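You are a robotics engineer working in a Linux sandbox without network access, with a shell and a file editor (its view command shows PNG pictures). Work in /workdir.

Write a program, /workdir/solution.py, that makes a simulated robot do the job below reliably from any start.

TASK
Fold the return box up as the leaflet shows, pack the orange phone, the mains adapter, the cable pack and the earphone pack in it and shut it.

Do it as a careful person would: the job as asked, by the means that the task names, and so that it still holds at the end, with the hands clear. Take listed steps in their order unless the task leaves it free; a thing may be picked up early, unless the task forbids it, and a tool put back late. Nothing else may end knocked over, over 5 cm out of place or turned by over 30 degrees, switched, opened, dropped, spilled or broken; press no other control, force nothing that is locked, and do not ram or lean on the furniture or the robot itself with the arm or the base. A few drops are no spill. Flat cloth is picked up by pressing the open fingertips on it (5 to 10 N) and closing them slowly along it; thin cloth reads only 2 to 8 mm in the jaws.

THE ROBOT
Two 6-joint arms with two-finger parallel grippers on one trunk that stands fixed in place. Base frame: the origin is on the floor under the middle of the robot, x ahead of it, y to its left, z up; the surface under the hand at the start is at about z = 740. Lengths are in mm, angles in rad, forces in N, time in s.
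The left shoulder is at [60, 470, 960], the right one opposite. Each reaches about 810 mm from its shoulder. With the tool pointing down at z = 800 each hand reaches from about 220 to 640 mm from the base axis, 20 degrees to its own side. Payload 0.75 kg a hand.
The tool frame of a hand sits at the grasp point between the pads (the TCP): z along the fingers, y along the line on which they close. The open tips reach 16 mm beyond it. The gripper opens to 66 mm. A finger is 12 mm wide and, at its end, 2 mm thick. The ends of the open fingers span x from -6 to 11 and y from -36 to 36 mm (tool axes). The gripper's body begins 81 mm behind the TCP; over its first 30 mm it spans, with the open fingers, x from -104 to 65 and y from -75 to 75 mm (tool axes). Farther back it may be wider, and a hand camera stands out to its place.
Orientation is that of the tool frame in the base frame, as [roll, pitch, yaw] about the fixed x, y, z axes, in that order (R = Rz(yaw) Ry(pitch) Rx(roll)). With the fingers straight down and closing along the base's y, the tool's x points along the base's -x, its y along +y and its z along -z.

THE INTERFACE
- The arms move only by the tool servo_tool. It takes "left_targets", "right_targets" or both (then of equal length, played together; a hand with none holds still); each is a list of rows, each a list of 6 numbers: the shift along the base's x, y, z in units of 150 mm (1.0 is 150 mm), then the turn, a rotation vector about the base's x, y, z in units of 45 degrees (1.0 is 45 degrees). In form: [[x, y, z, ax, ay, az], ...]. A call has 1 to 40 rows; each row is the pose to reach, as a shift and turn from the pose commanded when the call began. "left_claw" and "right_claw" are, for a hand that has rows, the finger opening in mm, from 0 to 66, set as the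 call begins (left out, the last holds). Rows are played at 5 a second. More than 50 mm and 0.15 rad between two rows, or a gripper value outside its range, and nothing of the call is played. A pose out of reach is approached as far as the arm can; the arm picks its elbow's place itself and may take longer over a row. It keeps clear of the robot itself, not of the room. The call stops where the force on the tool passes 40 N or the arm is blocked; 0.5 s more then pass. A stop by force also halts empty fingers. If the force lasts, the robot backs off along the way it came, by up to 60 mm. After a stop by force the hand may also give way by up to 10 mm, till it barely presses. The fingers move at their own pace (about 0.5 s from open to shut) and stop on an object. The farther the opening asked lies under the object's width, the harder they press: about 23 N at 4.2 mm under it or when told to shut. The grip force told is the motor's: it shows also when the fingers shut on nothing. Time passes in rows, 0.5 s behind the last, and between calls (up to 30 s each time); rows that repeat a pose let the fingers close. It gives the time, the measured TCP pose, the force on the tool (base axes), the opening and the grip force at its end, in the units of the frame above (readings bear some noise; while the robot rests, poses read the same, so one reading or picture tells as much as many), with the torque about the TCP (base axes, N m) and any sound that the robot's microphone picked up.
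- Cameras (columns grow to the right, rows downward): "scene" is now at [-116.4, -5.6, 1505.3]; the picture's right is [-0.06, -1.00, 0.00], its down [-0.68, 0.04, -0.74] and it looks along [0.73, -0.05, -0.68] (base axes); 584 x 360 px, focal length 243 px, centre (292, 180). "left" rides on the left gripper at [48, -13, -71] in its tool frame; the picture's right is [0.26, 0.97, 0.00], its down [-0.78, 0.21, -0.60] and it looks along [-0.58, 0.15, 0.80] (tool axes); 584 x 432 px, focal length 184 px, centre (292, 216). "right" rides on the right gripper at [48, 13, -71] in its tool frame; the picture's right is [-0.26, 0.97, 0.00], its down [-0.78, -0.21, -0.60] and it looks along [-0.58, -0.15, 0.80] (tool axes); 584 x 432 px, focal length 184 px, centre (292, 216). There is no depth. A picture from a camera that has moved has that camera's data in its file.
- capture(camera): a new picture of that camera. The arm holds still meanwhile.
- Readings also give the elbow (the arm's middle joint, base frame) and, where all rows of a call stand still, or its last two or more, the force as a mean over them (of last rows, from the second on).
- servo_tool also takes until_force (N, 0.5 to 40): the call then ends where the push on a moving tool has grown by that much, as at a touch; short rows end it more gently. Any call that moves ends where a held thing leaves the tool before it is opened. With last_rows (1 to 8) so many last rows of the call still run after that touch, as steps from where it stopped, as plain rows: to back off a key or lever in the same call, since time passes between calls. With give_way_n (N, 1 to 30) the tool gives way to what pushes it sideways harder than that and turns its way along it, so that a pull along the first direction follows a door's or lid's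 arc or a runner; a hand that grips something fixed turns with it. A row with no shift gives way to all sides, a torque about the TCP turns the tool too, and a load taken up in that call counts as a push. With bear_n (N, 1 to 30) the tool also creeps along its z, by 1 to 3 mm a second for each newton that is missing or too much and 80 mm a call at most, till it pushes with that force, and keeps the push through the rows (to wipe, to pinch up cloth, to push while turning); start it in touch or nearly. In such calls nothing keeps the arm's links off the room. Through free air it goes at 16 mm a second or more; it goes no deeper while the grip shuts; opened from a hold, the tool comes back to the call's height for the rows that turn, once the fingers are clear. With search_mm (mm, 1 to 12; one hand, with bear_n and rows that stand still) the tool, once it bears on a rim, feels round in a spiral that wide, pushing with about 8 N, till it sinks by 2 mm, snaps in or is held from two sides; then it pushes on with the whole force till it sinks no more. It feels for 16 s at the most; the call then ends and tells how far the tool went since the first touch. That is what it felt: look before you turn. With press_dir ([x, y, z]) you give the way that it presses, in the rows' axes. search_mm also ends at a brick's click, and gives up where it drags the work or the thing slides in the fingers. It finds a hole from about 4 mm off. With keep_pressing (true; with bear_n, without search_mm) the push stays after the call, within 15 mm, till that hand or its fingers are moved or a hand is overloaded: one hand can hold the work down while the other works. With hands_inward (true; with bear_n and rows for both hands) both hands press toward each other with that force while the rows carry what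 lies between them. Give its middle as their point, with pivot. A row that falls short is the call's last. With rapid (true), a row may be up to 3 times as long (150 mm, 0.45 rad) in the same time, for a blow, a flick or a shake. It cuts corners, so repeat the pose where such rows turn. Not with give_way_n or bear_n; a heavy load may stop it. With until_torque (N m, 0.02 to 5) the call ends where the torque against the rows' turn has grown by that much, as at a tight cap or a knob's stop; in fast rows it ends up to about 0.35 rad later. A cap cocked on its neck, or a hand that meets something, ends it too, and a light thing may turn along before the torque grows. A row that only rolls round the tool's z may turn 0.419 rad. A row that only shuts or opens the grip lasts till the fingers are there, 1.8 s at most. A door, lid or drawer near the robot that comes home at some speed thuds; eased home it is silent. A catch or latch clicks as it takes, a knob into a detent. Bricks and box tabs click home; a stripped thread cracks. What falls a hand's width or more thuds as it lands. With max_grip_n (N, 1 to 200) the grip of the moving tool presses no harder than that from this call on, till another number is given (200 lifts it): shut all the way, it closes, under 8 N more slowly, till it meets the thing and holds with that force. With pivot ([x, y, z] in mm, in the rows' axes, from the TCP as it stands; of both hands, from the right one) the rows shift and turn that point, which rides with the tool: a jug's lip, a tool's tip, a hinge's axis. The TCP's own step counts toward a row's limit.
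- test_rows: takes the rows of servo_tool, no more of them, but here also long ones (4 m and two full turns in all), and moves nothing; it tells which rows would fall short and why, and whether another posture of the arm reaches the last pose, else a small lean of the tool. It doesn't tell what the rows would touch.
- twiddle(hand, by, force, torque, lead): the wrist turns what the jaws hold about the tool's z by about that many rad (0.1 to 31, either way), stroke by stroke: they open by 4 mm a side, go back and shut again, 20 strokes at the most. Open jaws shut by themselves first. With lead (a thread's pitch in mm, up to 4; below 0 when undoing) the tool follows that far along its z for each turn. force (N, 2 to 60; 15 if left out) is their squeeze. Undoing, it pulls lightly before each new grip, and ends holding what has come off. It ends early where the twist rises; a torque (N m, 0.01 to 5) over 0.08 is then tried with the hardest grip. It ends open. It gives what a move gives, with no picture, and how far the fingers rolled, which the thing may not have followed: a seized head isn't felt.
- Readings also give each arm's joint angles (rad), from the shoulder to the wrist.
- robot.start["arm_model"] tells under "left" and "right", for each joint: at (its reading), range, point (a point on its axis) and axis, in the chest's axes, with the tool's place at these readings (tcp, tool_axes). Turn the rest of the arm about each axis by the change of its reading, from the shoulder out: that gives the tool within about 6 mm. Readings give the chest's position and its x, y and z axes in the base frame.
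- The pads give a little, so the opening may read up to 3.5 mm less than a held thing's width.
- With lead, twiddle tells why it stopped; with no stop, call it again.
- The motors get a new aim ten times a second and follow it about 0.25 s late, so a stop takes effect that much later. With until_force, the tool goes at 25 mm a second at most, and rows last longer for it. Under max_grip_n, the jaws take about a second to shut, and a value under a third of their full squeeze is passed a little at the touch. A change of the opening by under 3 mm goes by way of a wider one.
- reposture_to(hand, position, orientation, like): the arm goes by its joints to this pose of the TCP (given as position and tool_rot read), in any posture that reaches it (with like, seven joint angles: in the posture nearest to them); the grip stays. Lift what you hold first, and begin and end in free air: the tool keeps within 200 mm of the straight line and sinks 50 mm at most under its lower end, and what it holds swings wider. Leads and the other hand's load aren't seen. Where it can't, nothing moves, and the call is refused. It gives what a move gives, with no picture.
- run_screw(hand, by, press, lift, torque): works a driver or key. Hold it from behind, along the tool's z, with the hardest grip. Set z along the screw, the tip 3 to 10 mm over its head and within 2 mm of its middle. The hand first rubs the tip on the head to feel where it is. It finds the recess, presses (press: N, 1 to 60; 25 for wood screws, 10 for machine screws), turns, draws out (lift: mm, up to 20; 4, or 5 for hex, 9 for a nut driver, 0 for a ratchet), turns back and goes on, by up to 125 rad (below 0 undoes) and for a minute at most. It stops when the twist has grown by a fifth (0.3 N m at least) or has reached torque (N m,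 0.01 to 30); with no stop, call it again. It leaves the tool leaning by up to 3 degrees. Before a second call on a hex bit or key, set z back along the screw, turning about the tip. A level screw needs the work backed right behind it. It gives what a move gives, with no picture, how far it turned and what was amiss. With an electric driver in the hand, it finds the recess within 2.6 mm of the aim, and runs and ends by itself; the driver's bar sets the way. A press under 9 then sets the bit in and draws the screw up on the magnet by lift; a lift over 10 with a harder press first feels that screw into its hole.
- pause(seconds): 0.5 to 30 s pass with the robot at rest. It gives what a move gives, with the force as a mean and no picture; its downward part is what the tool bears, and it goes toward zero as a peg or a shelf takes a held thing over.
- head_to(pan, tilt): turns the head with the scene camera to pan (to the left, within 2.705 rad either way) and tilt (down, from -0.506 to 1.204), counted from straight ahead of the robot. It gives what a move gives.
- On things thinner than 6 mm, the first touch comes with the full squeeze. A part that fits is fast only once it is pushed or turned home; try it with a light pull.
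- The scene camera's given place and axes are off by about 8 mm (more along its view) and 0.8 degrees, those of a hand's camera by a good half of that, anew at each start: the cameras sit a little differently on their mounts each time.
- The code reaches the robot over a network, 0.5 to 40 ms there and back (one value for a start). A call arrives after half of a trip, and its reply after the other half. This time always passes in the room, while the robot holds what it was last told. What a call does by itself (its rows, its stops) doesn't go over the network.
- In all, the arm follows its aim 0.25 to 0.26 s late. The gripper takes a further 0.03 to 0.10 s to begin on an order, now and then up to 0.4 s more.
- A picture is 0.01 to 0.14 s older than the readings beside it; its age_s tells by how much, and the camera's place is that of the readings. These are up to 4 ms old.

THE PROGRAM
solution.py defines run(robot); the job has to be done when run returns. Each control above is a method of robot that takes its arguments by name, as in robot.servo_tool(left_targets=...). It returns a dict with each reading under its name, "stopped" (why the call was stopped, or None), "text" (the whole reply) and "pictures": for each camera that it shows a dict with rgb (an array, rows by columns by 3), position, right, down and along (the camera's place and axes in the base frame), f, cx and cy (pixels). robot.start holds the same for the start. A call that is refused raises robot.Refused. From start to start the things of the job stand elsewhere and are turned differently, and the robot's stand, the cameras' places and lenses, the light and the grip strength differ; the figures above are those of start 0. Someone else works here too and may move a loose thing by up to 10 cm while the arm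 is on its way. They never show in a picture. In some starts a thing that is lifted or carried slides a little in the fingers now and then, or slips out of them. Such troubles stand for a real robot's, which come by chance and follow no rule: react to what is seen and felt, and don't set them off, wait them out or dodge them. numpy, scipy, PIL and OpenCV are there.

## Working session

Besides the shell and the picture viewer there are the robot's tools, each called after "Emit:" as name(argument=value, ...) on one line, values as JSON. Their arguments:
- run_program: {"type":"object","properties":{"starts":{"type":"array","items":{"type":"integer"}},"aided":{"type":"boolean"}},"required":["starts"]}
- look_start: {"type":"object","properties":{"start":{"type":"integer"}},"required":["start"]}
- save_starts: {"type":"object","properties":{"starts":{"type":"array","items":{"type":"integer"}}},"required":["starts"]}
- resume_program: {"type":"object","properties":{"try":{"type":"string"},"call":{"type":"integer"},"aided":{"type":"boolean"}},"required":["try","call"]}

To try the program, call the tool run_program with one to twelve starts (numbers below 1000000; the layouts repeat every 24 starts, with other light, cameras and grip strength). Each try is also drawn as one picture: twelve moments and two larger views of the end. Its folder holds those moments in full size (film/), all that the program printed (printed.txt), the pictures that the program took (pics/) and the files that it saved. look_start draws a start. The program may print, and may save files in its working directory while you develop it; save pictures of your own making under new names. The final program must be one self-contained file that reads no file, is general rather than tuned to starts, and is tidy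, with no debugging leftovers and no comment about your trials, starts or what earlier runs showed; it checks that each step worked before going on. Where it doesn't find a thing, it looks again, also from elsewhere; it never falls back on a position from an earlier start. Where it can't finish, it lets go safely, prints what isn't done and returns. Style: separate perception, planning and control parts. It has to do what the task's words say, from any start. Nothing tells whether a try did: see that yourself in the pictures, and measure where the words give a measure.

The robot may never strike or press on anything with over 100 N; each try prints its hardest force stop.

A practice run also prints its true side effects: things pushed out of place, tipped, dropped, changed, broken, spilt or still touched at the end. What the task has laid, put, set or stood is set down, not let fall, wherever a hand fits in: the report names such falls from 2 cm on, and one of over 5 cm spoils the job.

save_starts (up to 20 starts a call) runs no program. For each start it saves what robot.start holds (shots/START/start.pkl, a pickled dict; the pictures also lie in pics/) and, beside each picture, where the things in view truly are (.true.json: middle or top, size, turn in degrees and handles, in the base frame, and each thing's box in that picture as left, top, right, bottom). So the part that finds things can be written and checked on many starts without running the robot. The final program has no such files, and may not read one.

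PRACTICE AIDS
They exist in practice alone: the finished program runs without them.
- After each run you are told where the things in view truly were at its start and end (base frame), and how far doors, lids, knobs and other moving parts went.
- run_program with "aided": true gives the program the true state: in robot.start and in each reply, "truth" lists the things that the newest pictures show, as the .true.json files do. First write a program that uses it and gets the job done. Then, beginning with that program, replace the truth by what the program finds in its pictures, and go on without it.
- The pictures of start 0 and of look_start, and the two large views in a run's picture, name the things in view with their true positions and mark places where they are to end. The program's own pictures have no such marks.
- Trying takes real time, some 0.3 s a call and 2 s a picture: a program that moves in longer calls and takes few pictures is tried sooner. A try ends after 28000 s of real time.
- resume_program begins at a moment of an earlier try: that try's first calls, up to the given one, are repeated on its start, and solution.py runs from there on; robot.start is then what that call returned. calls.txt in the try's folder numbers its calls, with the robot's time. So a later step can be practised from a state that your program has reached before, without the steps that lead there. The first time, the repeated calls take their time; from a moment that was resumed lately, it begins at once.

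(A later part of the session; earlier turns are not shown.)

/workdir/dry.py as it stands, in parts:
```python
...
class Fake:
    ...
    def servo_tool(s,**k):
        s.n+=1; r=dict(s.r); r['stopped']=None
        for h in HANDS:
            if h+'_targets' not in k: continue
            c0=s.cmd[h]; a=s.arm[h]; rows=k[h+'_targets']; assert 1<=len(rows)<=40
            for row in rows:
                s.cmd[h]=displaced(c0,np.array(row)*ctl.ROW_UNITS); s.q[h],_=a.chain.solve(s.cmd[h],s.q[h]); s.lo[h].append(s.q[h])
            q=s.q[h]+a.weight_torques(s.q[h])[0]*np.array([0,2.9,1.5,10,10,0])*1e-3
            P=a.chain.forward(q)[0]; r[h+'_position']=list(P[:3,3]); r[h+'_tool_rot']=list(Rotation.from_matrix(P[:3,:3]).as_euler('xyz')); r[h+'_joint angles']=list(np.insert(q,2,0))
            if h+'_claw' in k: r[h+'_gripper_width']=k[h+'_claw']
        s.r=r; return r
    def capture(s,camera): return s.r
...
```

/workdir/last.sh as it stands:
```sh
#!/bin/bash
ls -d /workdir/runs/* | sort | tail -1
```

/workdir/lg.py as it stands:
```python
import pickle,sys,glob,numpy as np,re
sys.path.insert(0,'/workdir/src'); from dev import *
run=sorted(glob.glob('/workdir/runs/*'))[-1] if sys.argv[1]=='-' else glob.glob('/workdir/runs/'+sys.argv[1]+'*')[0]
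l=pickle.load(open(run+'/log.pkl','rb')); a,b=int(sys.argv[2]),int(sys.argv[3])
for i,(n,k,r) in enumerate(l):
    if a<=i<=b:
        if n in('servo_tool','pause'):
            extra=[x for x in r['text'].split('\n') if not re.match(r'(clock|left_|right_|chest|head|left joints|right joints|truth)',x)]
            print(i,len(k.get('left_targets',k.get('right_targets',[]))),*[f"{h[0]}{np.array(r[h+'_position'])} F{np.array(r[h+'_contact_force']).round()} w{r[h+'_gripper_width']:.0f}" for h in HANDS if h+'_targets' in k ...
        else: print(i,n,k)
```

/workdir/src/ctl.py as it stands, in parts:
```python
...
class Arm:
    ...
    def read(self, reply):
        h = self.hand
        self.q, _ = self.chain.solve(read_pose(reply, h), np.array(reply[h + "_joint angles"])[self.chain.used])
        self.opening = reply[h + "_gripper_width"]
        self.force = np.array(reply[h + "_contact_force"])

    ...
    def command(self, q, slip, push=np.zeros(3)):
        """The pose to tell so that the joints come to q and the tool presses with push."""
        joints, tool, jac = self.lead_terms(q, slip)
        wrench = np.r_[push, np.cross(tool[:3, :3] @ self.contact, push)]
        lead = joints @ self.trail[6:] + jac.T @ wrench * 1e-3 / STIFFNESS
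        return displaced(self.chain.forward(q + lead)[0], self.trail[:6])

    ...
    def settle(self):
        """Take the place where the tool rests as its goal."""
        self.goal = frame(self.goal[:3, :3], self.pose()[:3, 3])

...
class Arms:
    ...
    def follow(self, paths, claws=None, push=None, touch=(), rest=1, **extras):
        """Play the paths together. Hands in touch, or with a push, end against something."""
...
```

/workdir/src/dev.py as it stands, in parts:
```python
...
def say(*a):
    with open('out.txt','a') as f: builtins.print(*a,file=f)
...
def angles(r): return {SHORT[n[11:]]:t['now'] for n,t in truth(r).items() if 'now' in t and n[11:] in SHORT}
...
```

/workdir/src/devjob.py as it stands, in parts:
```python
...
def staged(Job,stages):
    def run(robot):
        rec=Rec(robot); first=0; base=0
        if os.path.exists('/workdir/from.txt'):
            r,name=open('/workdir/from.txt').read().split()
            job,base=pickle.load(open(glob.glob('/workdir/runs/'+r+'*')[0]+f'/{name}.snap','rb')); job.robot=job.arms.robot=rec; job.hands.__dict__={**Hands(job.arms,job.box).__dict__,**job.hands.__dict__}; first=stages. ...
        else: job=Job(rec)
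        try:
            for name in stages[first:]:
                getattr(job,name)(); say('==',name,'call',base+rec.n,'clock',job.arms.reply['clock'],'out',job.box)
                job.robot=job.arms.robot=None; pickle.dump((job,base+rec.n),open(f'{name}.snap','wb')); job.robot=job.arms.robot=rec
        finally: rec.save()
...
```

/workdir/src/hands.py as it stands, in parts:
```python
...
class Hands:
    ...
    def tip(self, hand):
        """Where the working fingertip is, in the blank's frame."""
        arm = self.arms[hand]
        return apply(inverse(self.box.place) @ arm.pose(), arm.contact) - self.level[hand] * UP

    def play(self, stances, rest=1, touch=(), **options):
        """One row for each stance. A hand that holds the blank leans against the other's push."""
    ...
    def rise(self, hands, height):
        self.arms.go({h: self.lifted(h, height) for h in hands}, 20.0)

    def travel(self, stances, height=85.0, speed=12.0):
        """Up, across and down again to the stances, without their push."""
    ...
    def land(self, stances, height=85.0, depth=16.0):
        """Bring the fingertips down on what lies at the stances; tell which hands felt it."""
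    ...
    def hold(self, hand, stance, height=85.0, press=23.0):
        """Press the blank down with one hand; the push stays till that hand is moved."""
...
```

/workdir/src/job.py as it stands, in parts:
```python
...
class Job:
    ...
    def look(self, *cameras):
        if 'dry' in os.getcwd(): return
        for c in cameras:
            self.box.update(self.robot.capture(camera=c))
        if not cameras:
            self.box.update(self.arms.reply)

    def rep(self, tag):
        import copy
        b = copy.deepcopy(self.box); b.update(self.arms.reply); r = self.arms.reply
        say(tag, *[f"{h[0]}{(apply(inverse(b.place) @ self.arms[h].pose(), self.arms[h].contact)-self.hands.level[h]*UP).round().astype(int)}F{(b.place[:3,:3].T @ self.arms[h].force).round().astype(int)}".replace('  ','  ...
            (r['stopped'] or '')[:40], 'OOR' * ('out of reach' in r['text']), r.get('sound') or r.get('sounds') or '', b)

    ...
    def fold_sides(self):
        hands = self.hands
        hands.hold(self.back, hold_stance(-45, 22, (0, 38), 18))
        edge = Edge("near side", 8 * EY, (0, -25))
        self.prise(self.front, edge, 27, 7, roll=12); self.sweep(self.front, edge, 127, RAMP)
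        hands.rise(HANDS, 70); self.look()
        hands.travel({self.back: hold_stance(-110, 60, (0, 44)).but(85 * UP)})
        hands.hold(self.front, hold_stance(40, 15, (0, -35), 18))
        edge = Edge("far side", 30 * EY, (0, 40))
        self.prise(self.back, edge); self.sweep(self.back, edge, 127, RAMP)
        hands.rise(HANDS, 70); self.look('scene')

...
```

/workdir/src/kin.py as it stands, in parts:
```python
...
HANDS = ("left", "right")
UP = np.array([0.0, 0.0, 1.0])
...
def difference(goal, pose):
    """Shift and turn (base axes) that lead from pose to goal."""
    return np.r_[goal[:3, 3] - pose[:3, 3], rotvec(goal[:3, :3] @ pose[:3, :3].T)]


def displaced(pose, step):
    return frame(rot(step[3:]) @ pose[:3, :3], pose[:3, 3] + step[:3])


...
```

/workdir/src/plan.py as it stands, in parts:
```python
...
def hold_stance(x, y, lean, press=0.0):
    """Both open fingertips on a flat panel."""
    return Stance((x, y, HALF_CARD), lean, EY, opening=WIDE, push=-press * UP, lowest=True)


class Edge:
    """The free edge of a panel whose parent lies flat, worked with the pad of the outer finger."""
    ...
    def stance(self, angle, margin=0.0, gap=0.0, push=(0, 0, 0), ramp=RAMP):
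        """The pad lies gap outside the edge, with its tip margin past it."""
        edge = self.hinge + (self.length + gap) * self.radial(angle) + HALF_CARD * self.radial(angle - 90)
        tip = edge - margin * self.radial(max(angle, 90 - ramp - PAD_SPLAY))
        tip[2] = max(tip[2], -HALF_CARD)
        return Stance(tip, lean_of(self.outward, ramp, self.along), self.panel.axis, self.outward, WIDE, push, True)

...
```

```bash
cd /workdir && cat > src/exp1.py <<'E'
from job import *
import re
def extra(r): return ' '.join(x for x in r['text'].split('\n') if not re.match(r'(clock|left_|right_|chest|head|left joints|right joints|truth)',x))[:400]
class Exp(Job):
    def raw(self, hand, shifts, tag, **kw):
        arm = self.arms[hand]; R = self.box.place[:3, :3]
        rows = [np.r_[R @ np.array(s, float), 0, 0, 0] for s in shifts]
        r = self.arms.reply = self.robot.servo_tool(**{hand + '_targets': [(x / ROW_UNITS).tolist() for x in rows]}, **kw)
        arm.told = displaced(arm.told, rows[-1])
        for a in self.arms.arm.values(): a.read(r)
        self.look(); say(tag, self.hands.tip(hand), 'F', R.T @ arm.force, 't', r['clock'], self.box, '|', extra(r))
    def test(self):
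        hands = self.hands; D = dict(press_dir=[0, 0, -1])
        s = hold_stance(-45, 22, (0, 38)); hands.travel({self.back: s.but(8 * UP)})
        self.raw(self.back, [(0, 0, 0)] * 3, 'hold', bear_n=14, keep_pressing=True, **D)
        edge = Edge("near side", 8 * EY, (0, -25)); h = self.front
        hands.travel({h: edge.stance(0, gap=7).but(8 * UP)}); self.rep('over')
        self.raw(h, [(0, 0, 0)] * 2, 'land', bear_n=3, **D)
        self.raw(h, [(0, 0, 0)] * 2, 'still')
        self.raw(h, [(-k * 2.0, 0, 0) for k in range(1, 13)], 'slide', bear_n=3, until_force=12, **D)
        self.raw(h, [(0, 0, 0)] * 2, 'still')
        self.raw(h, [(0, 0, 0)] * 2, 'squeeze', bear_n=6, press_dir=list(self.box.place[:3, :3] @ -EX))
        for k in range(4):
            self.raw(h, [(0, 0, 3), (0, 0, 6)], 'lift', bear_n=6, press_dir=list(self.box.place[:3, :3] @ -EX))
        self.raw(h, [(10, 0, 0), (20, 0, 20), (20, 0, 40)], 'away')
        say('told - command', difference(self.arms[h].told, self.arms[h].command(self.arms[h].q, self.arms[h].slip * 0)))
        self.raw(self.back, [(0, 0, 20), (0, 0, 40)], 'away'); h = self.back
        say('told - command', difference(self.arms[h].told, self.arms[h].command(self.arms[h].q, self.arms[h].slip * 0)))
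E
sed -i 's/job.robot=job.arms.robot=rec; job.hands.__dict__/job.__class__=Job; job.robot=job.arms.robot=rec; job.hands.__dict__/' src/devjob.py
cat > solution.py <<'E'
import sys; sys.path.insert(0,'/workdir/src')
from exp1 import *
run=staged(Exp,['centre_blank','test'])
E
python3 dry.py 0
```

```text
resume at call 30
left min [ 0.8  0.4  1.5  0.2  0.3 -1. ] max [ 1.1  0.7  1.7  0.3  0.9 -0.6] last [ 1.1  0.5  1.7  0.2  0.5 -0.7] minabs q4 0.32
right min [ 0.7  0.4  1.4  0.3  0.6 -1.5] max [ 0.7  0.8  1.7  0.9  0.8 -1. ] last [ 0.7  0.8  1.4  0.8  0.7 -1.4] minabs q4 0.62
16 calls
```

Emit:
resume_program(try="026_start0", call=30, aided=true)

```text
start 0: the program ran to its end; ended at 56 s after 16 calls; force stops 0; side effects: none; picture: runs/032_start0/film.png
truly, at the start (base frame, mm): return box middle [408.0, 26.0, 741.0], turned 165.0 degrees; orange phone middle [404.0, 377.0, 748.0], turned 114.0 degrees; return box inside top [408.0, 24.0, 743.0], turned 165.0 degrees; mains adapter middle [635.0, 276.0, 751.0], turned 11.0 degrees; cable pack middle [383.0, -351.0, 750.0], turned -24.0 degrees; earphone pack middle [629.0, -350.0, 749.0], turned 174.0 degrees; return box right front ear middle [314.0, 154.0, 741.0], turned to -0.0 degrees (shut 90.0, open 0.0); return box right side middle [288.0, 57.0, 741.0], turned to 0.0 degrees (shut 90.0, open 0.0); return box front wall middle [433.0, 122.0, 741.0], turned to -0.0 degrees (shut 90.0, open 0.0); return box wall top middle [440.0, 149.0, 741.0], turned to -0.0 degrees (shut 90.0, open 0.0); return box inner wall middle [447.0, 175.0, 741.0], turned to -0.0 degrees (shut 90.0, open 0.0); return box lid middle [359.0, -160.0, 741.0], turned to -0.0 degrees (shut 90.0,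 open 0.0); return box right lid wing middle [249.0, -134.0, 741.0], turned to 0.0 degrees (shut 90.0, open 0.0); return box lid flap middle [337.0, -246.0, 741.0], turned to 0.0 degrees (shut 90.0, open 0.0); return box right back ear middle [264.0, -38.0, 741.0], turned to 0.0 degrees (shut 90.0, open 0.0); return box back wall middle [383.0, -70.0, 741.0], turned to -0.0 degrees (shut 90.0, open 0.0)
truly, at the end (base frame, mm): return box middle [403.0, 7.0, 741.0], turned 179.0 degrees; orange phone middle [404.0, 377.0, 748.0], turned 114.0 degrees; return box inside top [403.0, 5.0, 743.0], turned 179.0 degrees; mains adapter middle [635.0, 276.0, 751.0], turned 11.0 degrees; cable pack middle [383.0, -351.0, 750.0], turned -24.0 degrees; earphone pack middle [629.0, -350.0, 749.0], turned 174.0 degrees; return box right side middle [279.0, 9.0, 742.0], turned to 0.2 degrees (shut 90.0, open 0.0); return box back wall middle [401.0, -92.0, 741.0], turned to 0.0 degrees (shut 90.0, open 0.0); return box left side middle [527.0, 5.0, 742.0], turned to 0.1 degrees (shut 90.0, open 0.0); return box left back ear middle [525.0, -94.0, 742.0], turned to 0.1 degrees (shut 90.0, open 0.0); return box right back ear middle [278.0, -90.0, 742.0], turned to 0.1 degrees (shut 90.0, open 0.0); return box right front ear middle [281.0, 108.0, 742.0], turned to 0.1 degrees (shut 90.0, open 0.0); return box front wall middle [405.0, 105.0, 742.0], turned to 0.1 degrees (shut 90.0, open 0.0); return box left front ear middle [528.0, 104.0, 742.0], turned to 0.1 degrees (shut 90.0, open 0.0); return box wall top middle [405.0, 133.0, 742.0], turned to 0.1 degrees (shut 90.0, open 0.0); return box lid middle [400.0, -186.0, 741.0], turned to 0.0 degrees (shut 90.0, open 0.0)
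truly, parts that move: return box right front ear turns from 90 (shut) to 0 (open) degrees: -0 at the start, -0 to 0.1 on the way, 0.1 at the end; return box right side turns from 90 (shut) to 0 (open) degrees: 0 at the start, 0 to 0.3 on the way, 0.2 at the end; return box front wall turns from 90 (shut) to 0 (open) degrees: -0 at the start, -0 to 0.1 on the way, 0.1 at the end; return box wall top turns from 90 (shut) to 0 (open) degrees: -0 at the start, -0 to 0.1 on the way, 0.1 at the end; return box inner wall turns from 90 (shut) to 0 (open) degrees: -0 at the start, -0 to -0 on the way, 0 at the end; return box lid turns from 90 (shut) to 0 (open) degrees: -0 at the start, -0.1 to -0 on the way, 0 at the end; return box right lid wing turns from 90 (shut) to 0 (open) degrees: 0 at the start, 0 to 0.1 on the way, 0.1 at the end; return box lid flap turns from 90 (shut) to 0 (open) degrees: 0 at the start, 0 to 0.3 on the way, 0.3 at the end
```

```bash
cd /workdir && cat $(./last.sh)/out.txt
```

```text
hold [-42.3  22.    2.4] F [ 8.2  9.1 12.4] t 39.6 [402 7 179.5]  | 
over l[159 11 6]F[ 2 -5 3] r[-43 22 2]F[ 6 8 17]    [404 10 179.2] 
land [158.8  10.6   1.7] F [ 1.5 -4.7  4.3] t 45.5 [404 10 179.3]  | 
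still [158.7  11.2   1.7] F [ 2.3 -4.7  3.4] t 46.4 [404 10 179.3]  | 
slide [154.3  13.2  -5.9] F [ 1.6 -2.   0.7] t 48.3 [404 11 179.3]  | stopped in row 7 (left hand): the force on the tool changed by as much as was asked; the commanded pose now lies on the row's line, as far along as the tool got
still [154.6  13.6  -5.8] F [ 2.  -2.   0.6] t 49.2 [405 11 179.3]  | 
squeeze [155.   13.2  -5.2] F [ 6.3 -5.1  3.2] t 50.3 [405 11 179.3]  | 
lift [154.8  12.7  -4.1] F [ 8.9 -8.1 -0.9] t 51.2 [405 11 179.3]  | 
lift [154.9  12.3  -3.4] F [ 9.  -5.3 -3.8] t 52.2 [405 11 179.3]  | 
lift [154.7  11.1  -2.3] F [10.1 -1.7 -7.3] t 53.1 [405 11 179.3]  | 
lift [148.    8.5   1.2] F [ 5.8 -2.2 -7.4] t 54.1 [406 11 179.2]  | 
away [154.3  13.   45.7] F [-4.2  5.4 -6.2] t 55.2 [406 11 179.2]  | 
told - command [-4.7  2.6 15.   0.   0.   0. ]
away [-40.2  25.7   3.1] F [-10.2  -8.3  -7.3] t 56.2 [403 7 179.1]  | 
told - command [-0.9  0.9 36.3  0.  -0.   0. ]
== test call 46 clock 56.2 out [403 7 179.1] 
```

```bash
cd /workdir && python3 lg.py 031 1 105 | cut -c1-170 | sed -n '8,26p;58,105p'
```

```text
8 1 r[447.6 -18.9 764.4] F[-7. -7.  9.] w66 
9 1 r[448.2 -18.3 764.4] F[-3. -3.  9.] w66 
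10 1 r[448.3 -18.2 764.2] F[ -8. -10.  13.] w66 
11 3 r[447.5 -18.6 764. ] F[ 1.  4. 15.] w66 
12 3 r[446.7 -18.5 764.3] F[10. 14. 20.] w65 
13 3 r[446.7 -18.5 764.3] F[13. 16. 23.] w65 
14 11 l[277.   -4.6 846.6] F[  7. -11.  -2.] w66 
15 7 l[273.6  -4.9 782.1] F[0. 1. 4.] w66 
16 4 l[274.4  -6.1 768.5] F[-5.  8.  5.] w66 
17 1 l[274.3  -6.2 767. ] F[-5.  9.  4.] w66 
18 1 l[274.6  -6.6 765.7] F[-5.  9.  5.] w66 
19 1 l[274.7  -6.7 765.2] F[-4.  8.  5.] w66 
20 1 l[275.2  -7.2 763.2] F[-5.  7.  4.] w66 
21 1 l[275.   -6.9 761.7] F[-4.  8.  4.] w66 
22 1 l[275.   -7.1 760.6] F[-4.  8.  5.] w66 
23 1 l[275.4  -7.6 759.2] F[-2.  5.  4.] w66 
24 1 l[275.3  -7.2 757.8] F[-3.  5.  4.] w66 
25 1 l[275.6  -7.8 756.9] F[-4.  6.  6.] w66 
26 6 l[279.8  -4.  757. ] F[-28.  17.  13.] w66 r[443.5 -20.9 763.9] F[ 9.  5. 25.] w64 
58 5 r[504.8 -70.4 847.7] F[-12.  -7.   2.] w66 
59 2 r[505.2 -70.  848.1] F[-12.  -6.   1.] w66 
60 4 l[352.9 -17.9 844.8] F[-8.  9.  1.] w66 
61 7 l[351.2 -18.  781. ] F[-1.  2.  3.] w66 
62 4 l[351.8 -19.5 767.3] F[-4.  8.  5.] w66 
63 1 l[351.5 -19.8 765.4] F[-6.  7.  5.] w66 
64 1 l[351.  -19.4 762.5] F[-8.  9.  4.] w66 
65 1 l[351.1 -19.6 761.5] F[-5.  6.  4.] w66 
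66 1 l[351.1 -19.6 759.5] F[-7.  9.  6.] w66 
67 1 l[351.7 -20.5 759.6] F[-5.  7.  7.] w66 
68 1 l[351.8 -21.2 759.4] F[-4.  7.  8.] w66 
69 1 l[352.  -21.4 759.3] F[-7. 10. 10.] w66 
70 3 l[352.  -21.5 759.2] F[-5.  3. 15.] w66 
71 3 l[351.9 -21.2 759.1] F[ 2. -4. 20.] w66 
72 3 l[351.8 -21.2 759.1] F[  6. -11.  22.] w66 
73 4 r[514.5 -33.9 851.8] F[-15. -11.   1.] w66 
74 7 r[517.6 -35.6 787.6] F[-11.  -7.   4.] w66 
75 4 r[518.8 -35.9 773.4] F[-9. -6.  4.] w66 
76 1 r[518.8 -36.1 770.1] F[-11.  -8.   6.] w66 
77 1 r[519.1 -35.8 765.7] F[-15. -10.   6.] w66 
78 1 r[519.6 -35.3 764.9] F[-12.  -9.   7.] w66 
79 1 r[521.2 -34.7 764.7] F[-15. -11.   9.] w66 
80 1 r[521.8 -34.1 764.5] F[-12.  -9.  10.] w65 
81 6 l[349.5 -21.1 759.3] F[-12.   0.  28.] w66 r[507.2 -43.4 765.8] F[29.  7. -5.] w66 
82 3 l[349.8 -20.9 759.2] F[-9. -1. 26.] w66 r[495.2 -31.2 766. ] F[14.  8. -5.] w66 
83 3 l[349.9 -20.9 759.3] F[-10.   2.  26.] w66 r[487.6 -31.8 769.4] F[12.  8. -4.] w66 
84 3 l[349.9 -20.9 759.3] F[-10.   2.  26.] w66 r[484.7 -32.6 772.7] F[11.  8. -4.] w66 
85 1 l[350.  -20.9 759.3] F[-12.   2.  27.] w66 r[483.6 -33.1 773.7] F[ 9.  6. -3.] w66 
86 11 l[350.1 -20.9 759.2] F[-10.   2.  27.] w66 r[483.2 -33.1 774. ] F[ 7.  5. -4.] w66 
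87 7 l[350.  -20.7 759.1] F[  6. -12.  22.] w66 r[505.8 -40.2 768.1] F[-12.  -8.   5.] w66 
88 5 r[518.2 -40.  778.6] F[-14.  -8.   4.] w66 
89 3 r[518.5 -41.9 791.9] F[15. 10. -6.] w66 
90 2 r[516.5 -41.6 785. ] F[-7. -5.  3.] w66 
91 4 r[517.2 -41.6 772.1] F[-12.  -9.   5.] w66 
92 1 r[517.3 -40.8 768.6] F[-12.  -9.   5.] w66 
93 1 r[517.3 -40.1 764.9] F[-13.  -9.   5.] w66 
94 1 r[518.2 -39.3 764.8] F[-13. -11.   7.] w66 
95 1 r[519.8 -38.7 764.7] F[-15. -11.   9.] w66 
96 1 r[520.8 -37.8 764.4] F[-15. -12.  11.] w65 
97 6 l[348.5 -20.4 759.5] F[-15.   4.  30.] w66 r[505.2 -44.1 768. ] F[32.  9. -5.] w66 
98 3 l[348.8 -20.3 759.4] F[-13.   6.  29.] w66 r[494.5 -33.2 765.8] F[14.  8. -6.] w66 
99 3 l[348.9 -20.3 759.4] F[-12.   5.  28.] w66 r[486.3 -33.9 769.5] F[12.  7. -4.] w66 
100 3 l[349.  -20.3 759.4] F[-14.   5.  28.] w66 r[483.2 -34.4 772.5] F[11.  8. -4.] w66 
101 1 l[349.1 -20.2 759.2] F[-10.   2.  29.] w66 r[482.2 -34.8 773.4] F[10.  4. -2.] w66 
102 11 l[349.2 -20.2 759.3] F[-11.   2.  28.] w66 r[482.1 -34.8 773.6] F[ 9.  4. -3.] w66 
103 7 l[349.  -20.3 759.3] F[-5.  3. 26.] w66 r[503.5 -44.5 767.8] F[-11.  -7.   5.] w66 
104 5 r[516.9 -42.2 778.9] F[-14.  -8.   4.] w66 
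105 3 r[516.2 -44.6 790.9] F[16. 10. -6.] w66 
```

```bash
cd /workdir && cat > src/exp1.py <<'E'
from job import *
import re
def extra(r): return ' '.join(x for x in r['text'].split('\n') if not re.match(r'(clock|left_|right_|chest|head|left joints|right joints|truth)',x))[:400]
class Exp(Job):
    def g(self, h, tag):
        r = self.arms.reply; self.look(); t = self.hands.tip(h)
        say(tag, t, 'F', (self.box.place[:3,:3].T @ self.arms[h].force).round(), 'w', r[h + '_gripper_width'], 'g', r[h + '_finger_force'], self.box, extra(r))
    def grip_prise(self, h, edge, force, top=33):
        hands, arms = self.hands, self.arms
        s = edge.stance(0, gap=6); hands.land({h: s}, depth=20); self.g(h, 'landed')
        hands.play({h: [s.but(push=-5 * UP)]}); self.g(h, 'pressed')
        arms.follow({h: []}, {h: 0}, {h: arms[h].push}, rest=8, max_grip_n=force); self.g(h, 'shut')
        arms.follow({h: []}, push={h: arms[h].push}, rest=3); self.g(h, 'shut')
        w = arms[h].opening; shift = edge.outward * ((w - 66) / 2 + 6)
        for a in np.arange(0, top + 1, 3.):
            s = edge.stance(a, 0, 0, -edge.outward * force - 1.0 * UP).but(shift); s.opening = w; hands.stance[h] = s
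            hands.play({h: [s]}, rest=0); self.g(h, f'a{a:.0f}')
        hands.play({h: [s]}, rest=8); self.g(h, 'held')
        arms.follow({h: []}, {h: 66}, rest=4, max_grip_n=200); self.g(h, 'open'); hands.stance[h] = s.but(opening=66)
    def test(self):
        hands = self.hands
        hands.hold(self.back, hold_stance(-45, 22, (0, 38), 18))
        self.grip_prise(self.front, Edge("near side", 8 * EY, (0, -25)), 4)
        hands.rise(HANDS, 70); self.look()
        hands.travel({self.back: hold_stance(-110, 60, (0, 44)).but(85 * UP)})
        hands.hold(self.front, hold_stance(40, 15, (0, -35), 18))
        self.grip_prise(self.back, Edge("far side", 30 * EY, (0, 40)), 4)
        hands.rise(HANDS, 70); self.look()
E
python3 dry.py 0
```

```text
resume at call 30
left min [ 0.8  0.4  1.5  0.2  0.3 -1.8] max [ 1.1  0.9  1.8  1.2  0.9 -0.6] last [ 0.9  0.5  1.7  0.8  0.5 -1.4] minabs q4 0.28
right min [ 0.5  0.4  0.9  0.3  0.5 -1.9] max [ 0.7  1.1  1.7  1.2  1.  -1. ] last [ 0.6  0.9  0.9  0.8  1.  -1.2] minabs q4 0.5
95 calls
```

Emit:
resume_program(try="026_start0", call=30, aided=true)

```text
start 0: the program ran to its end; ended at 139 s after 86 calls; force stops 0; side effects: none; picture: runs/033_start0/film.png
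truly, at the start (base frame, mm): return box middle [408.0, 26.0, 741.0], turned 165.0 degrees; orange phone middle [404.0, 377.0, 748.0], turned 114.0 degrees; return box inside top [408.0, 24.0, 743.0], turned 165.0 degrees; mains adapter middle [635.0, 276.0, 751.0], turned 11.0 degrees; cable pack middle [383.0, -351.0, 750.0], turned -24.0 degrees; earphone pack middle [629.0, -350.0, 749.0], turned 174.0 degrees; return box right front ear middle [314.0, 154.0, 741.0], turned to -0.0 degrees (shut 90.0, open 0.0); return box right side middle [288.0, 57.0, 741.0], turned to 0.0 degrees (shut 90.0, open 0.0); return box front wall middle [433.0, 122.0, 741.0], turned to -0.0 degrees (shut 90.0, open 0.0); return box wall top middle [440.0, 149.0, 741.0], turned to -0.0 degrees (shut 90.0, open 0.0); return box inner wall middle [447.0, 175.0, 741.0], turned to -0.0 degrees (shut 90.0, open 0.0); return box lid middle [359.0, -160.0, 741.0], turned to -0.0 degrees (shut 90.0, open 0.0); return box right lid wing middle [249.0, -134.0, 741.0], turned to 0.0 degrees (shut 90.0, open 0.0); return box lid flap middle [337.0, -246.0, 741.0], turned to 0.0 degrees (shut 90.0, open 0.0); return box right back ear middle [264.0, -38.0, 741.0], turned to 0.0 degrees (shut 90.0, open 0.0); return box back wall middle [383.0, -70.0, 741.0], turned to -0.0 degrees (shut 90.0, open 0.0)
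truly, at the end (base frame, mm): return box middle [388.0, -2.0, 742.0], turned 176.0 degrees; orange phone middle [404.0, 377.0, 748.0], turned 114.0 degrees; return box inside top [388.0, -4.0, 743.0], turned 176.0 degrees; mains adapter middle [635.0, 276.0, 751.0], turned 11.0 degrees; cable pack middle [383.0, -351.0, 750.0], turned -24.0 degrees; earphone pack middle [629.0, -350.0, 749.0], turned 174.0 degrees; return box left side middle [512.0, -11.0, 743.0], turned to 2.9 degrees (shut 90.0, open 0.0); return box left back ear middle [505.0, -109.0, 743.0], turned to 0.2 degrees (shut 90.0, open 0.0); return box right side middle [265.0, 6.0, 742.0], turned to 0.7 degrees (shut 90.0, open 0.0); return box back wall middle [381.0, -101.0, 742.0], turned to -0.0 degrees (shut 90.0, open 0.0); return box right back ear middle [258.0, -92.0, 742.0], turned to 0.1 degrees (shut 90.0, open 0.0); return box front wall middle [395.0, 96.0, 742.0], turned to 0.1 degrees (shut 90.0, open 0.0); return box left front ear middle [519.0, 89.0, 743.0], turned to 0.0 degrees (shut 90.0, open 0.0); return box right front ear middle [272.0, 106.0, 742.0], turned to 0.2 degrees (shut 90.0, open 0.0); return box wall top middle [397.0, 124.0, 742.0], turned to 0.1 degrees (shut 90.0, open 0.0); return box left lid wing middle [488.0, -205.0, 742.0], turned to 0.4 degrees (shut 90.0, open 0.0)
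truly, parts that move: return box right front ear turns from 90 (shut) to 0 (open) degrees: -0 at the start, -0 to 0.2 on the way, 0.2 at the end; return box right side turns from 90 (shut) to 0 (open) degrees: 0 at the start, 0 to 0.8 on the way, 0.7 at the end; return box front wall turns from 90 (shut) to 0 (open) degrees: -0 at the start, -0 to 0.3 on the way, 0.1 at the end; return box wall top turns from 90 (shut) to 0 (open) degrees: -0 at the start, -0 to 0.1 on the way, 0.1 at the end; return box inner wall turns from 90 (shut) to 0 (open) degrees: -0 at the start, -0 to -0 on the way, 0 at the end; return box lid turns from 90 (shut) to 0 (open) degrees: -0 at the start, -0.1 to -0 on the way, -0 at the end; return box right lid wing turns from 90 (shut) to 0 (open) degrees: 0 at the start, 0 to 0.1 on the way, 0.1 at the end; return box lid flap turns from 90 (shut) to 0 (open) degrees: 0 at the start, 0 to 0.3 on the way, 0.3 at the end
```

```bash
cd /workdir && cat $(./last.sh)/out.txt
```

```text
landed [152.5  10.9  -1.8] F [ 4. -7. 10.] w 65.6 g 0.1 [402 3 179.6]  
pressed [154.3   8.9  -1.4] F [-5. 10. -5.] w 65.9 g 0.0 [402 3 179.6]  
shut [159.9   7.5  -0.3] F [ 1.  2. -4.] w 50.6 g 2.4 [402 3 179.6]  
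shut [160.8   7.6  -0.4] F [ 2.  1. -5.] w 48.3 g 2.6 [402 2 179.6]  
a0 [150.7   8.4   0.5] F [ 13. -10.  11.] w 48.6 g 3.5 [401 2 179.6]  
a3 [150.9   8.6   0.9] F [ 9. -5. -4.] w 48.6 g 3.6 [401 2 179.6]  
a6 [150.9   8.6   1.1] F [ 9. -1. -7.] w 48.6 g 3.9 [401 2 179.6]  
a9 [151.1   8.2   1.1] F [ 7.  2. -9.] w 48.6 g 3.2 [401 2 179.5]  
a12 [151.2   7.3   1.3] F [  7.   1. -10.] w 48.3 g 2.7 [401 2 179.5]  
a15 [151.    6.7   2.2] F [  8.  -1. -11.] w 48.6 g 3.8 [401 2 179.5]  
a18 [150.7   6.4   2.7] F [  9.  -1. -12.] w 49.0 g 3.8 [401 1 179.5]  
a21 [134.5   6.4  16. ] F [ 1. -2. -6.] w 44.8 g 0.0 [401 1 179.4] NS1 
a24 [132.8   7.6  18.3] F [ 1.  1. -6.] w 32.6 g 0.0 [401 1 179.4] NS1 
a27 [130.9   6.7  21.2] F [ 1. -0. -5.] w 14.7 g 0.0 [401 1 179.4] NS1 
a30 [131.    6.2  22.5] F [ 3. -3. -7.] w 0.0 g 0.2 [401 1 179.4] NS1 
a33 [129.1   6.4  24.7] F [ 2. -3. -6.] w 0.0 g 0.1 [401 1 179.4] NS1 
held [128.2   7.   26.2] F [ 1.  1. -6.] w 0.0 g 0.1 [401 1 179.5] NS1 
open [134.3  10.4  27.2] F [-1.  3. -5.] w 65.9 g 0.0 [401 1 179.5] NS1 
landed [-158.    29.8   -1.2] F [16. 13. 12.] w 65.0 g 0.2 [395 -4 179.4] NS1 
pressed [-156.8   31.4   -1.1] F [-13.  -9.  -4.] w 65.9 g 0.2 [395 -4 179.4] NS1 
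shut [-164.6   33.    -0.8] F [-12.  -4.  -5.] w 27.5 g 3.0 [392 -6 178.0] NS1 FS2 
shut [-164.6   33.    -0.6] F [-11.  -5.  -4.] w 27.2 g 2.9 [392 -6 178.0] NS1 FS3 
a0 [-143.7   33.1    4.6] F [-25. -10.  -7.] w 29.8 g 5.7 [392 -7 177.5] NS1 FS7 
a3 [-143.5   33.1    5.9] F [-25. -10.  -7.] w 30.4 g 5.6 [391 -7 177.2] NS1 FS8 
a6 [-143.5   32.8    6.5] F [-23. -10.  -8.] w 30.4 g 5.7 [391 -8 176.9] NS1 FS9 
a9 [-142.7   33.4    9.2] F [-24. -11.  -7.] w 30.4 g 5.6 [391 -8 176.9] NS1 FS12 
a12 [-142.9   33.     9.7] F [-22. -11. -10.] w 30.7 g 4.9 [391 -8 176.6] NS1 FS12 
a15 [-141.3   33.    14. ] F [-24. -11.  -7.] w 31.4 g 4.9 [390 -8 176.3] NS1 FS17 
a18 [-134.1   29.5   15.7] F [-12.  -8.  -5.] w 29.1 g 0.0 [390 -9 176.3] NS1 FS3 
a21 [-123.5   27.5   12.6] F [-11.  -7.  -6.] w 15.0 g 0.0 [390 -9 176.2] NS1 FS3 
a24 [-121.9   27.    15.3] F [-15. -10.  -7.] w 0.0 g 0.1 [390 -9 176.2] NS1 FS3 
a27 [-119.6   27.1   17.9] F [-14.  -9.  -6.] w 0.0 g 0.1 [390 -9 176.2] NS1 FS3 
a30 [-118.2   25.8   19.8] F [-14. -11.  -7.] w 0.0 g 0.0 [390 -9 176.2] NS1 FS3 
a33 [-117.3   26.    21.5] F [-14. -10.  -6.] w 0.0 g 0.1 [390 -9 176.2] NS1 FS3 
held [-116.5   26.3   22.2] F [-14.  -9.  -6.] w 0.0 g 0.1 [390 -9 176.4] NS1 FS3 
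open [-123.7   30.1   23.6] F [-9. -7. -5.] w 65.9 g 0.0 [390 -8 176.3] NS1 FS3 
== test call 116 clock 139.1 out [388 -2 175.9] NS1 FS3
```

```bash
cd /workdir && cat > src/exp1.py <<'E'
from job import *
import re
def extra(r): return ' '.join(x for x in r['text'].split('\n') if not re.match(r'(clock|left_|right_|chest|head|left joints|right joints|truth)',x))[:400]
class Exp(Job):
    def g(self, h, tag):
        r = self.arms.reply; self.look(); arm = self.arms[h]
        if arm.contact[1]: arm.contact[1] = np.sign(arm.contact[1]) * arm.opening / 2
        t = self.hands.tip(h)
        say(tag, t, 'F', (self.box.place[:3,:3].T @ self.arms[h].force).round().astype(int), 'w', r[h + '_gripper_width'], 'g', r[h + '_finger_force'], str(self.box)[:70], extra(r))
    def raw(self, hand, shifts, tag, claw=None, **kw):
        arm = self.arms[hand]; R = self.box.place[:3, :3]
        rows = [np.r_[R @ np.array(s, float), 0, 0, 0] for s in shifts]
        if claw is not None: kw[hand + '_claw'] = claw
        r = self.arms.reply = self.robot.servo_tool(**{hand + '_targets': [(x / ROW_UNITS).tolist() for x in rows]}, **kw)
        arm.told = displaced(arm.told, rows[-1])
        for a in self.arms.arm.values(): a.read(r)
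        self.g(hand, tag)
    def climb(self, h, edge, force, ramp, way):
        hands, arms = self.hands, self.arms; Z = np.zeros(3)
        s = edge.stance(0, gap=6, ramp=ramp); hands.land({h: s}, depth=20); self.g(h, f'landed {edge.name} {force} {ramp}')
        self.raw(h, [Z] * 10, 'shut', 0, max_grip_n=force)
        for k in range(3): self.raw(h, [Z] * 10, 'wait')
        for k in range(5): self.raw(h, [way * 3, way * 6], 'slide')
        self.raw(h, [Z] * 4, 'open', 66, max_grip_n=200)
        arms[h].settle(); hands.rise([h], 30)
    def test(self):
        hands = self.hands
        hands.travel({self.back: hold_stance(-110, 60, (0, 44)).but(85 * UP)})
        hands.hold(self.front, hold_stance(0, 15, (0, -35), 18))
        self.climb(self.back, Edge("far side", 40 * EY, (0, 40)), 4, 6, EY)
        self.climb(self.back, Edge("flap", 0 * EY, (10, 0)), 4, 30, EX)
        self.climb(self.back, Edge("far wing", 15 * EY, (0, 20)), 4, 20, EY)
        hands.rise(HANDS, 70); self.look()
E
python3 dry.py 0
```

```text
resume at call 30
left min [ 0.8  0.5  1.4  0.2  0.4 -1.7] max [ 0.8  0.9  1.7  1.1  0.9 -0.9] last [ 0.8  0.5  1.6  0.8  0.6 -1.4] minabs q4 0.44
right min [ 0.3  0.1  0.9  0.3  0.4 -1.5] max [ 0.7  1.1  2.3  1.5  1.5 -0.3] last [ 0.3  0.8  1.1  0.5  1.4 -1.2] minabs q4 0.4
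91 calls
```

Emit:
resume_program(try="026_start0", call=30, aided=true)

```text
start 0: the program ran to its end; ended at 152 s after 73 calls; force stops 0; side effects: none; picture: runs/034_start0/film.png
truly, at the start (base frame, mm): return box middle [408.0, 26.0, 741.0], turned 165.0 degrees; orange phone middle [404.0, 377.0, 748.0], turned 114.0 degrees; return box inside top [408.0, 24.0, 743.0], turned 165.0 degrees; mains adapter middle [635.0, 276.0, 751.0], turned 11.0 degrees; cable pack middle [383.0, -351.0, 750.0], turned -24.0 degrees; earphone pack middle [629.0, -350.0, 749.0], turned 174.0 degrees; return box right front ear middle [314.0, 154.0, 741.0], turned to -0.0 degrees (shut 90.0, open 0.0); return box right side middle [288.0, 57.0, 741.0], turned to 0.0 degrees (shut 90.0, open 0.0); return box front wall middle [433.0, 122.0, 741.0], turned to -0.0 degrees (shut 90.0, open 0.0); return box wall top middle [440.0, 149.0, 741.0], turned to -0.0 degrees (shut 90.0, open 0.0); return box inner wall middle [447.0, 175.0, 741.0], turned to -0.0 degrees (shut 90.0, open 0.0); return box lid middle [359.0, -160.0, 741.0], turned to -0.0 degrees (shut 90.0, open 0.0); return box right lid wing middle [249.0, -134.0, 741.0], turned to 0.0 degrees (shut 90.0, open 0.0); return box lid flap middle [337.0, -246.0, 741.0], turned to 0.0 degrees (shut 90.0, open 0.0); return box right back ear middle [264.0, -38.0, 741.0], turned to 0.0 degrees (shut 90.0, open 0.0); return box back wall middle [383.0, -70.0, 741.0], turned to -0.0 degrees (shut 90.0, open 0.0)
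truly, at the end (base frame, mm): return box middle [388.0, 6.0, 741.0], turned 173.0 degrees; orange phone middle [404.0, 377.0, 748.0], turned 114.0 degrees; return box inside top [388.0, 4.0, 743.0], turned 173.0 degrees; mains adapter middle [635.0, 276.0, 751.0], turned 11.0 degrees; cable pack middle [381.0, -361.0, 750.0], turned -22.0 degrees; earphone pack middle [629.0, -350.0, 749.0], turned 174.0 degrees; return box left lid wing middle [476.0, -202.0, 742.0], turned to -0.0 degrees (shut 90.0, open 0.0); return box back wall middle [376.0, -92.0, 742.0], turned to 0.0 degrees (shut 90.0, open 0.0); return box front wall middle [401.0, 104.0, 742.0], turned to 0.0 degrees (shut 90.0, open 0.0); return box left side middle [511.0, -10.0, 742.0], turned to 0.1 degrees (shut 90.0, open 0.0); return box right side middle [266.0, 21.0, 742.0], turned to 0.2 degrees (shut 90.0, open 0.0); return box left back ear middle [498.0, -107.0, 742.0], turned to 0.1 degrees (shut 90.0, open 0.0); return box wall top middle [404.0, 131.0, 742.0], turned to 0.1 degrees (shut 90.0, open 0.0); return box lid middle [364.0, -185.0, 742.0], turned to -0.0 degrees (shut 90.0, open 0.0); return box right back ear middle [253.0, -76.0, 742.0], turned to 0.1 degrees (shut 90.0, open 0.0); return box lid flap middle [353.0, -273.0, 742.0], turned to 0.0 degrees (shut 90.0, open 0.0)
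truly, parts that move: return box right front ear turns from 90 (shut) to 0 (open) degrees: -0 at the start, -0 to -0 on the way, 0 at the end; return box right side turns from 90 (shut) to 0 (open) degrees: 0 at the start, 0 to 0.2 on the way, 0.2 at the end; return box front wall turns from 90 (shut) to 0 (open) degrees: -0 at the start, -0 to -0 on the way, 0 at the end; return box wall top turns from 90 (shut) to 0 (open) degrees: -0 at the start, -0 to 0.1 on the way, 0.1 at the end; return box inner wall turns from 90 (shut) to 0 (open) degrees: -0 at the start, -0 to -0 on the way, 0 at the end; return box lid turns from 90 (shut) to 0 (open) degrees: -0 at the start, -0.1 to 0.3 on the way, -0 at the end; return box right lid wing turns from 90 (shut) to 0 (open) degrees: 0 at the start, 0 to 0.1 on the way, 0.1 at the end; return box lid flap turns from 90 (shut) to 0 (open) degrees: 0 at the start, -0.2 to 0.3 on the way, 0 at the end
```

```bash
cd /workdir && cat $(./last.sh)/out.txt
```

```text
landed far side 4 6 [-156.6   38.4   -1.3] F [12  9 10] w 65.3 g 0.0 [400 2 179.7]  
shut [-145.1   40.    -1. ] F [0 1 4] w 28.5 g 3.1 [400 2 179.5]  
wait [-145.    40.1   -1.1] F [-1  2  6] w 28.5 g 3.3 [400 3 179.5]  
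wait [-145.    40.1   -1.1] F [-1  0  6] w 28.5 g 3.4 [400 3 179.5]  
wait [-145.6   40.    -1.1] F [-1  2  6] w 28.5 g 3.1 [399 3 179.3]  
slide [-145.1   40.2   -1.1] F [-22 -14   1] w 28.2 g 2.9 [399 3 179.1]  
slide [-145.2   39.9   -1.3] F [-21 -17   2] w 28.5 g 2.9 [397 1 178.0]  
slide [-145.2   43.    -1.2] F [-19 -15   2] w 28.5 g 3.5 [397 1 177.7]  
slide [-146.1   47.    -1.3] F [-18 -15   1] w 28.2 g 2.6 [396 1 177.2]  
slide [-145.7   52.6   -1.4] F [-19 -15   3] w 28.2 g 3.1 [396 0 177.2]  
open [-157.3   52.2   -1.6] F [-3 -3  9] w 63.7 g 0.1 [396 0 177.3]  
landed flap 4 30 [ -2.2 304.1  -1.2] F [ 7  0 15] w 64.0 g 0.1 [396 1 177.1]  
shut [ -0.3 281.2   6.5] F [2 0 2] w 0.0 g 0.1 [396 1 177.1]  
wait [ -0.4 281.1   6.5] F [2 2 2] w 0.0 g 0.1 [396 1 177.1]  
wait [ -0.4 281.1   6.4] F [1 1 2] w 0.0 g 0.1 [396 1 177.1]  
wait [ -0.3 281.1   6.3] F [2 1 1] w 0.0 g 0.0 [396 1 177.1]  
slide [  3.6 280.3   4.8] F [-5  0  0] w 0.0 g 0.0 [396 1 177.1]  
slide [  9.7 280.4   2.3] F [-6 -1 -2] w 0.0 g 0.0 [396 1 177.1]  
slide [ 18.9 282.1  -0.9] F [-8 -2 -8] w 0.0 g 0.0 [396 1 177.1]  
slide [ 23.4 281.1  -1.4] F [-8 -1 -7] w 0.0 g 0.0 [396 1 177.1]  
slide [ 30.6 281.4  -0.7] F [-8 -1 -8] w 0.0 g 0.1 [396 1 177.1]  
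open [ 27.  274.8   8.9] F [-1 -5  6] w 64.3 g 0.0 [396 1 177.1]  
landed far wing 4 20 [-140.9  206.9   -1.2] F [18  8 10] w 64.6 g 0.1 [396 1 177.1]  
shut [-133.9  206.7    2.4] F [-5  0  1] w 21.1 g 2.6 [395 0 175.7] BW1 
wait [-133.6  206.8    2.6] F [-3  3  2] w 17.9 g 3.2 [395 0 175.5] BW1 
wait [-133.7  206.7    2.6] F [-8  2  2] w 15.4 g 2.8 [394 0 175.3] BW1 
wait [-133.8  206.5    2.4] F [-6  2  1] w 15.0 g 2.3 [394 0 175.1] BW1 
slide [-133.7  206.9    0.3] F [-14  -5   0] w 15.4 g 2.9 [394 -0 174.8]  
slide [-133.7  208.8   -0.6] F [-17  -6   0] w 4.2 g 5.9 [393 -1 173.4]  
slide [-134.   212.8   -0.4] F [-20  -9   0] w 3.2 g 3.6 [393 -1 173.0]  
slide [-133.5  217.7   -0.1] F [-19  -8  -2] w 3.2 g 3.8 [393 -2 173.0]  
slide [-134.1  222.5   -0.3] F [-19  -9  -1] w 3.2 g 3.2 [393 -2 172.6]  
open [-154.4  218.2   -1.6] F [ 7  3 12] w 63.0 g 0.1 [393 -2 172.6]  
== test call 103 clock 152.5 out [388 6 172.7] 
```

```bash
cd /workdir && python3 - <<'E'
s=open('src/exp1.py').read()
s=s[:s.index('    def climb')]+'''    def lift(self, h, edge, force, ramp, roll, top=36, gap=4):
        hands, arms = self.hands, self.arms; Z = np.zeros(3); arm = arms[h]
        s = edge.stance(0, gap=gap, ramp=ramp); hands.land({h: s}, 30, depth=20); self.g(h, f'landed {edge.name} {force} {ramp} {roll}')
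        self.raw(h, [Z] * 8, 'shut', 0, max_grip_n=4)
        self.raw(h, [-2 * UP] * 2, 'less', max_grip_n=force)
        self.robot.capture(camera=h)
        w = arm.opening; shift = (hands.tip(h) - edge.stance(0, 0, 0).tip) * [1, 1, 0]; out = []
        for a in np.arange(3, top + 1, 3.):
            rise = edge.length * np.sin(np.radians(a))
            s = edge.stance(a, 0, 0, -edge.outward * 2 * force, max(ramp - np.degrees(np.arcsin(min(1, 0.8 * rise / w))), -roll)).but(shift); s.opening = w; hands.stance[h] = s
            hands.play({h: [s]}, rest=0); self.look(); arm.contact[1] = np.sign(arm.contact[1]) * arm.opening / 2; t = hands.tip(h)
            ang = self.box.angles[edge.name]
            out.append(f"{ang:.0f}@{t @ edge.outward:.0f},{t[2] - edge.length * np.sin(np.radians(ang)) + 1.5:.1f}w{arm.opening:.0f}g{arms.reply[h + '_finger_force']}")
            if arm.opening < w - 14: break
        say('  ', *out)
        self.raw(h, [Z] * 8, 'held')
        self.raw(h, [Z] * 4, 'open', 66, max_grip_n=200); hands.stance[h] = s.but(opening=66)
        arms[h].settle(); hands.rise([h], 40)
    def test(self):
        hands = self.hands
        hands.travel({self.back: hold_stance(-110, 60, (0, 44)).but(85 * UP)})
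        hands.hold(self.front, hold_stance(0, 15, (0, -35), 18))
        for k in range(3):
            self.lift(self.back, Edge("far side", 45 * EY, (0, 36)), 2, 7, 20)
            if self.box.angles['far side'] > 8: break
        hands.rise(HANDS, 70); self.look()
'''
open('src/exp1.py','w').write(s)
E
python3 dry.py 0
```

```text
resume at call 30
left min [ 0.8  0.5  1.4  0.2  0.4 -1.7] max [ 0.8  0.9  1.6  1.   0.9 -0.9] last [ 0.8  0.6  1.6  0.8  0.6 -1.4] minabs q4 0.45
right min [ 0.5  0.4  0.9  0.3  0.4 -1.8] max [ 0.7  1.1  1.7  0.9  1.  -1. ] last [ 0.7  0.6  1.4  0.7  0.4 -1.5] minabs q4 0.36
99 calls/workdir/src/exp1.py:27: RuntimeWarning: divide by zero encountered in scalar divide
  s = edge.stance(a, 0, 0, -edge.outward * 2 * force, max(ramp - np.degrees(np.arcsin(min(1, 0.8 * rise / w))), -roll)).but(shift); s.opening = w; hands.stance[h] = s
```

Emit:
resume_program(try="026_start0", call=30, aided=true)

```text
start 0: the program ran to its end; ended at 132 s after 75 calls; force stops 0; side effects: none; picture: runs/035_start0/film.png
truly, at the start (base frame, mm): return box middle [408.0, 26.0, 741.0], turned 165.0 degrees; orange phone middle [404.0, 377.0, 748.0], turned 114.0 degrees; return box inside top [408.0, 24.0, 743.0], turned 165.0 degrees; mains adapter middle [635.0, 276.0, 751.0], turned 11.0 degrees; cable pack middle [383.0, -351.0, 750.0], turned -24.0 degrees; earphone pack middle [629.0, -350.0, 749.0], turned 174.0 degrees; return box right front ear middle [314.0, 154.0, 741.0], turned to -0.0 degrees (shut 90.0, open 0.0); return box right side middle [288.0, 57.0, 741.0], turned to 0.0 degrees (shut 90.0, open 0.0); return box front wall middle [433.0, 122.0, 741.0], turned to -0.0 degrees (shut 90.0, open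 0.0); return box wall top middle [440.0, 149.0, 741.0], turned to -0.0 degrees (shut 90.0, open 0.0); return box inner wall middle [447.0, 175.0, 741.0], turned to -0.0 degrees (shut 90.0, open 0.0); return box lid middle [359.0, -160.0, 741.0], turned to -0.0 degrees (shut 90.0, open 0.0); return box right lid wing middle [249.0, -134.0, 741.0], turned to 0.0 degrees (shut 90.0, open 0.0); return box lid flap middle [337.0, -246.0, 741.0], turned to 0.0 degrees (shut 90.0, open 0.0); return box right back ear middle [264.0, -38.0, 741.0], turned to 0.0 degrees (shut 90.0, open 0.0); return box back wall middle [383.0, -70.0, 741.0], turned to -0.0 degrees (shut 90.0, open 0.0)
truly, at the end (base frame, mm): return box middle [396.0, 11.0, 742.0], turned 179.0 degrees; orange phone middle [404.0, 377.0, 748.0], turned 114.0 degrees; return box inside top [396.0, 9.0, 743.0], turned 179.0 degrees; mains adapter middle [635.0, 276.0, 751.0], turned 11.0 degrees; cable pack middle [383.0, -351.0, 750.0], turned -24.0 degrees; earphone pack middle [629.0, -350.0, 749.0], turned 174.0 degrees; return box left side middle [520.0, 8.0, 742.0], turned to 0.1 degrees (shut 90.0, open 0.0); return box left back ear middle [517.0, -90.0, 742.0], turned to 0.2 degrees (shut 90.0, open 0.0); return box back wall middle [394.0, -88.0, 742.0], turned to -0.0 degrees (shut 90.0, open 0.0); return box front wall middle [399.0, 109.0, 742.0], turned to 0.2 degrees (shut 90.0, open 0.0); return box right side middle [273.0, 13.0, 742.0], turned to 0.2 degrees (shut 90.0, open 0.0); return box right back ear middle [271.0, -85.0, 742.0], turned to 0.1 degrees (shut 90.0, open 0.0); return box wall top middle [399.0, 137.0, 742.0], turned to 0.1 degrees (shut 90.0, open 0.0); return box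 left front ear middle [522.0, 108.0, 742.0], turned to 0.1 degrees (shut 90.0, open 0.0); return box left lid wing middle [505.0, -187.0, 742.0], turned to 0.4 degrees (shut 90.0, open 0.0); return box lid middle [392.0, -182.0, 742.0], turned to -0.0 degrees (shut 90.0, open 0.0)
truly, parts that move: return box right front ear turns from 90 (shut) to 0 (open) degrees: -0 at the start, -0 to -0 on the way, 0 at the end; return box right side turns from 90 (shut) to 0 (open) degrees: 0 at the start, 0 to 0.2 on the way, 0.2 at the end; return box front wall turns from 90 (shut) to 0 (open) degrees: -0 at the start, -0 to 0.2 on the way, 0.2 at the end; return box wall top turns from 90 (shut) to 0 (open) degrees: -0 at the start, -0 to 0.1 on the way, 0.1 at the end; return box inner wall turns from 90 (shut) to 0 (open) degrees: -0 at the start, -0 to -0 on the way, 0 at the end; return box lid turns from 90 (shut) to 0 (open) degrees: -0 at the start, -0 to -0 on the way, -0 at the end; return box right lid wing turns from 90 (shut) to 0 (open) degrees: 0 at the start, 0 to 0.1 on the way, 0.1 at the end; return box lid flap turns from 90 (shut) to 0 (open) degrees: 0 at the start, 0 to 0.3 on the way, 0.3 at the end
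```

```bash
cd /workdir && cat $(./last.sh)/out.txt; ls $(./last.sh)/pics
```

```text
landed far side 2 7 20 [-154.9   43.    -1. ] F [16 13 14] w 65.0 g 0.0 [401 3 179.6]  
shut [-145.1   43.7   -0.9] F [-1  2  6] w 30.1 g 3.3 [401 3 179.4]  
less [-145.2   43.5   -1. ] F [-19  -8   7] w 29.8 g 3.2 [401 3 179.4]  
   6@145,0.8w30g3.3 8@145,1.0w30g3.4 2@144,8.7w29g0.0 0@121,6.9w0g5.8
held [-121.    39.6    5.5] F [-12  -9  -6] w 0.0 g 5.8 [401 3 179.4]  
open [-121.9   38.8    7.9] F [-10  -6  -5] w 65.6 g 0.1 [400 3 179.3]  
landed far side 2 7 20 [-154.7   44.3   -1.3] F [16 13 10] w 65.0 g 0.2 [401 3 179.4]  
shut [-145.7   44.1   -0.9] F [-6 -4  2] w 33.3 g 2.1 [400 3 179.2]  
less [-145.6   44.1   -0.9] F [-3  0  4] w 33.0 g 2.9 [400 3 179.2]  
   5@145,0.6w33g2.9 7@145,0.6w33g3.0 8@145,0.5w33g2.4 0@136,8.5w30g0.1 0@130,9.5w20g0.2 0@119,8.6w0g2.6
held [-119.3   39.     7.6] F [-9 -7 -7] w 0.0 g 2.8 [400 3 179.1]  
open [-120.9   39.1   11.3] F [-4 -3 -5] w 65.9 g 0.1 [400 3 179.1]  
landed far side 2 7 20 [-156.2   43.1   -1.2] F [10  9 10] w 65.3 g 0.1 [400 4 179.1]  
shut [-145.1   44.2   -0.8] F [10  8  6] w 30.4 g 2.0 [400 4 179.0]  
less [-145.1   44.1   -0.8] F [-4 -1  4] w 30.4 g 2.8 [400 4 179.0]  
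   2@145,0.6w30g2.8 6@145,0.5w31g3.8 9@145,0.8w31g3.4 0@129,7.1w18g0.1 0@120,5.8w0g0.1
held [-119.4   39.3    4.8] F [-8 -5 -7] w 0.0 g 0.0 [400 4 178.8]  
open [-122.8   38.1   10.4] F [-8 -7 -4] w 65.9 g 0.0 [400 4 178.7]  
== test call 105 clock 132.1 out [396 11 178.6] 
037_scene.json
037_scene.png
072_right.json
072_right.png
093_right.json
093_right.png
117_right.json
117_right.png
```

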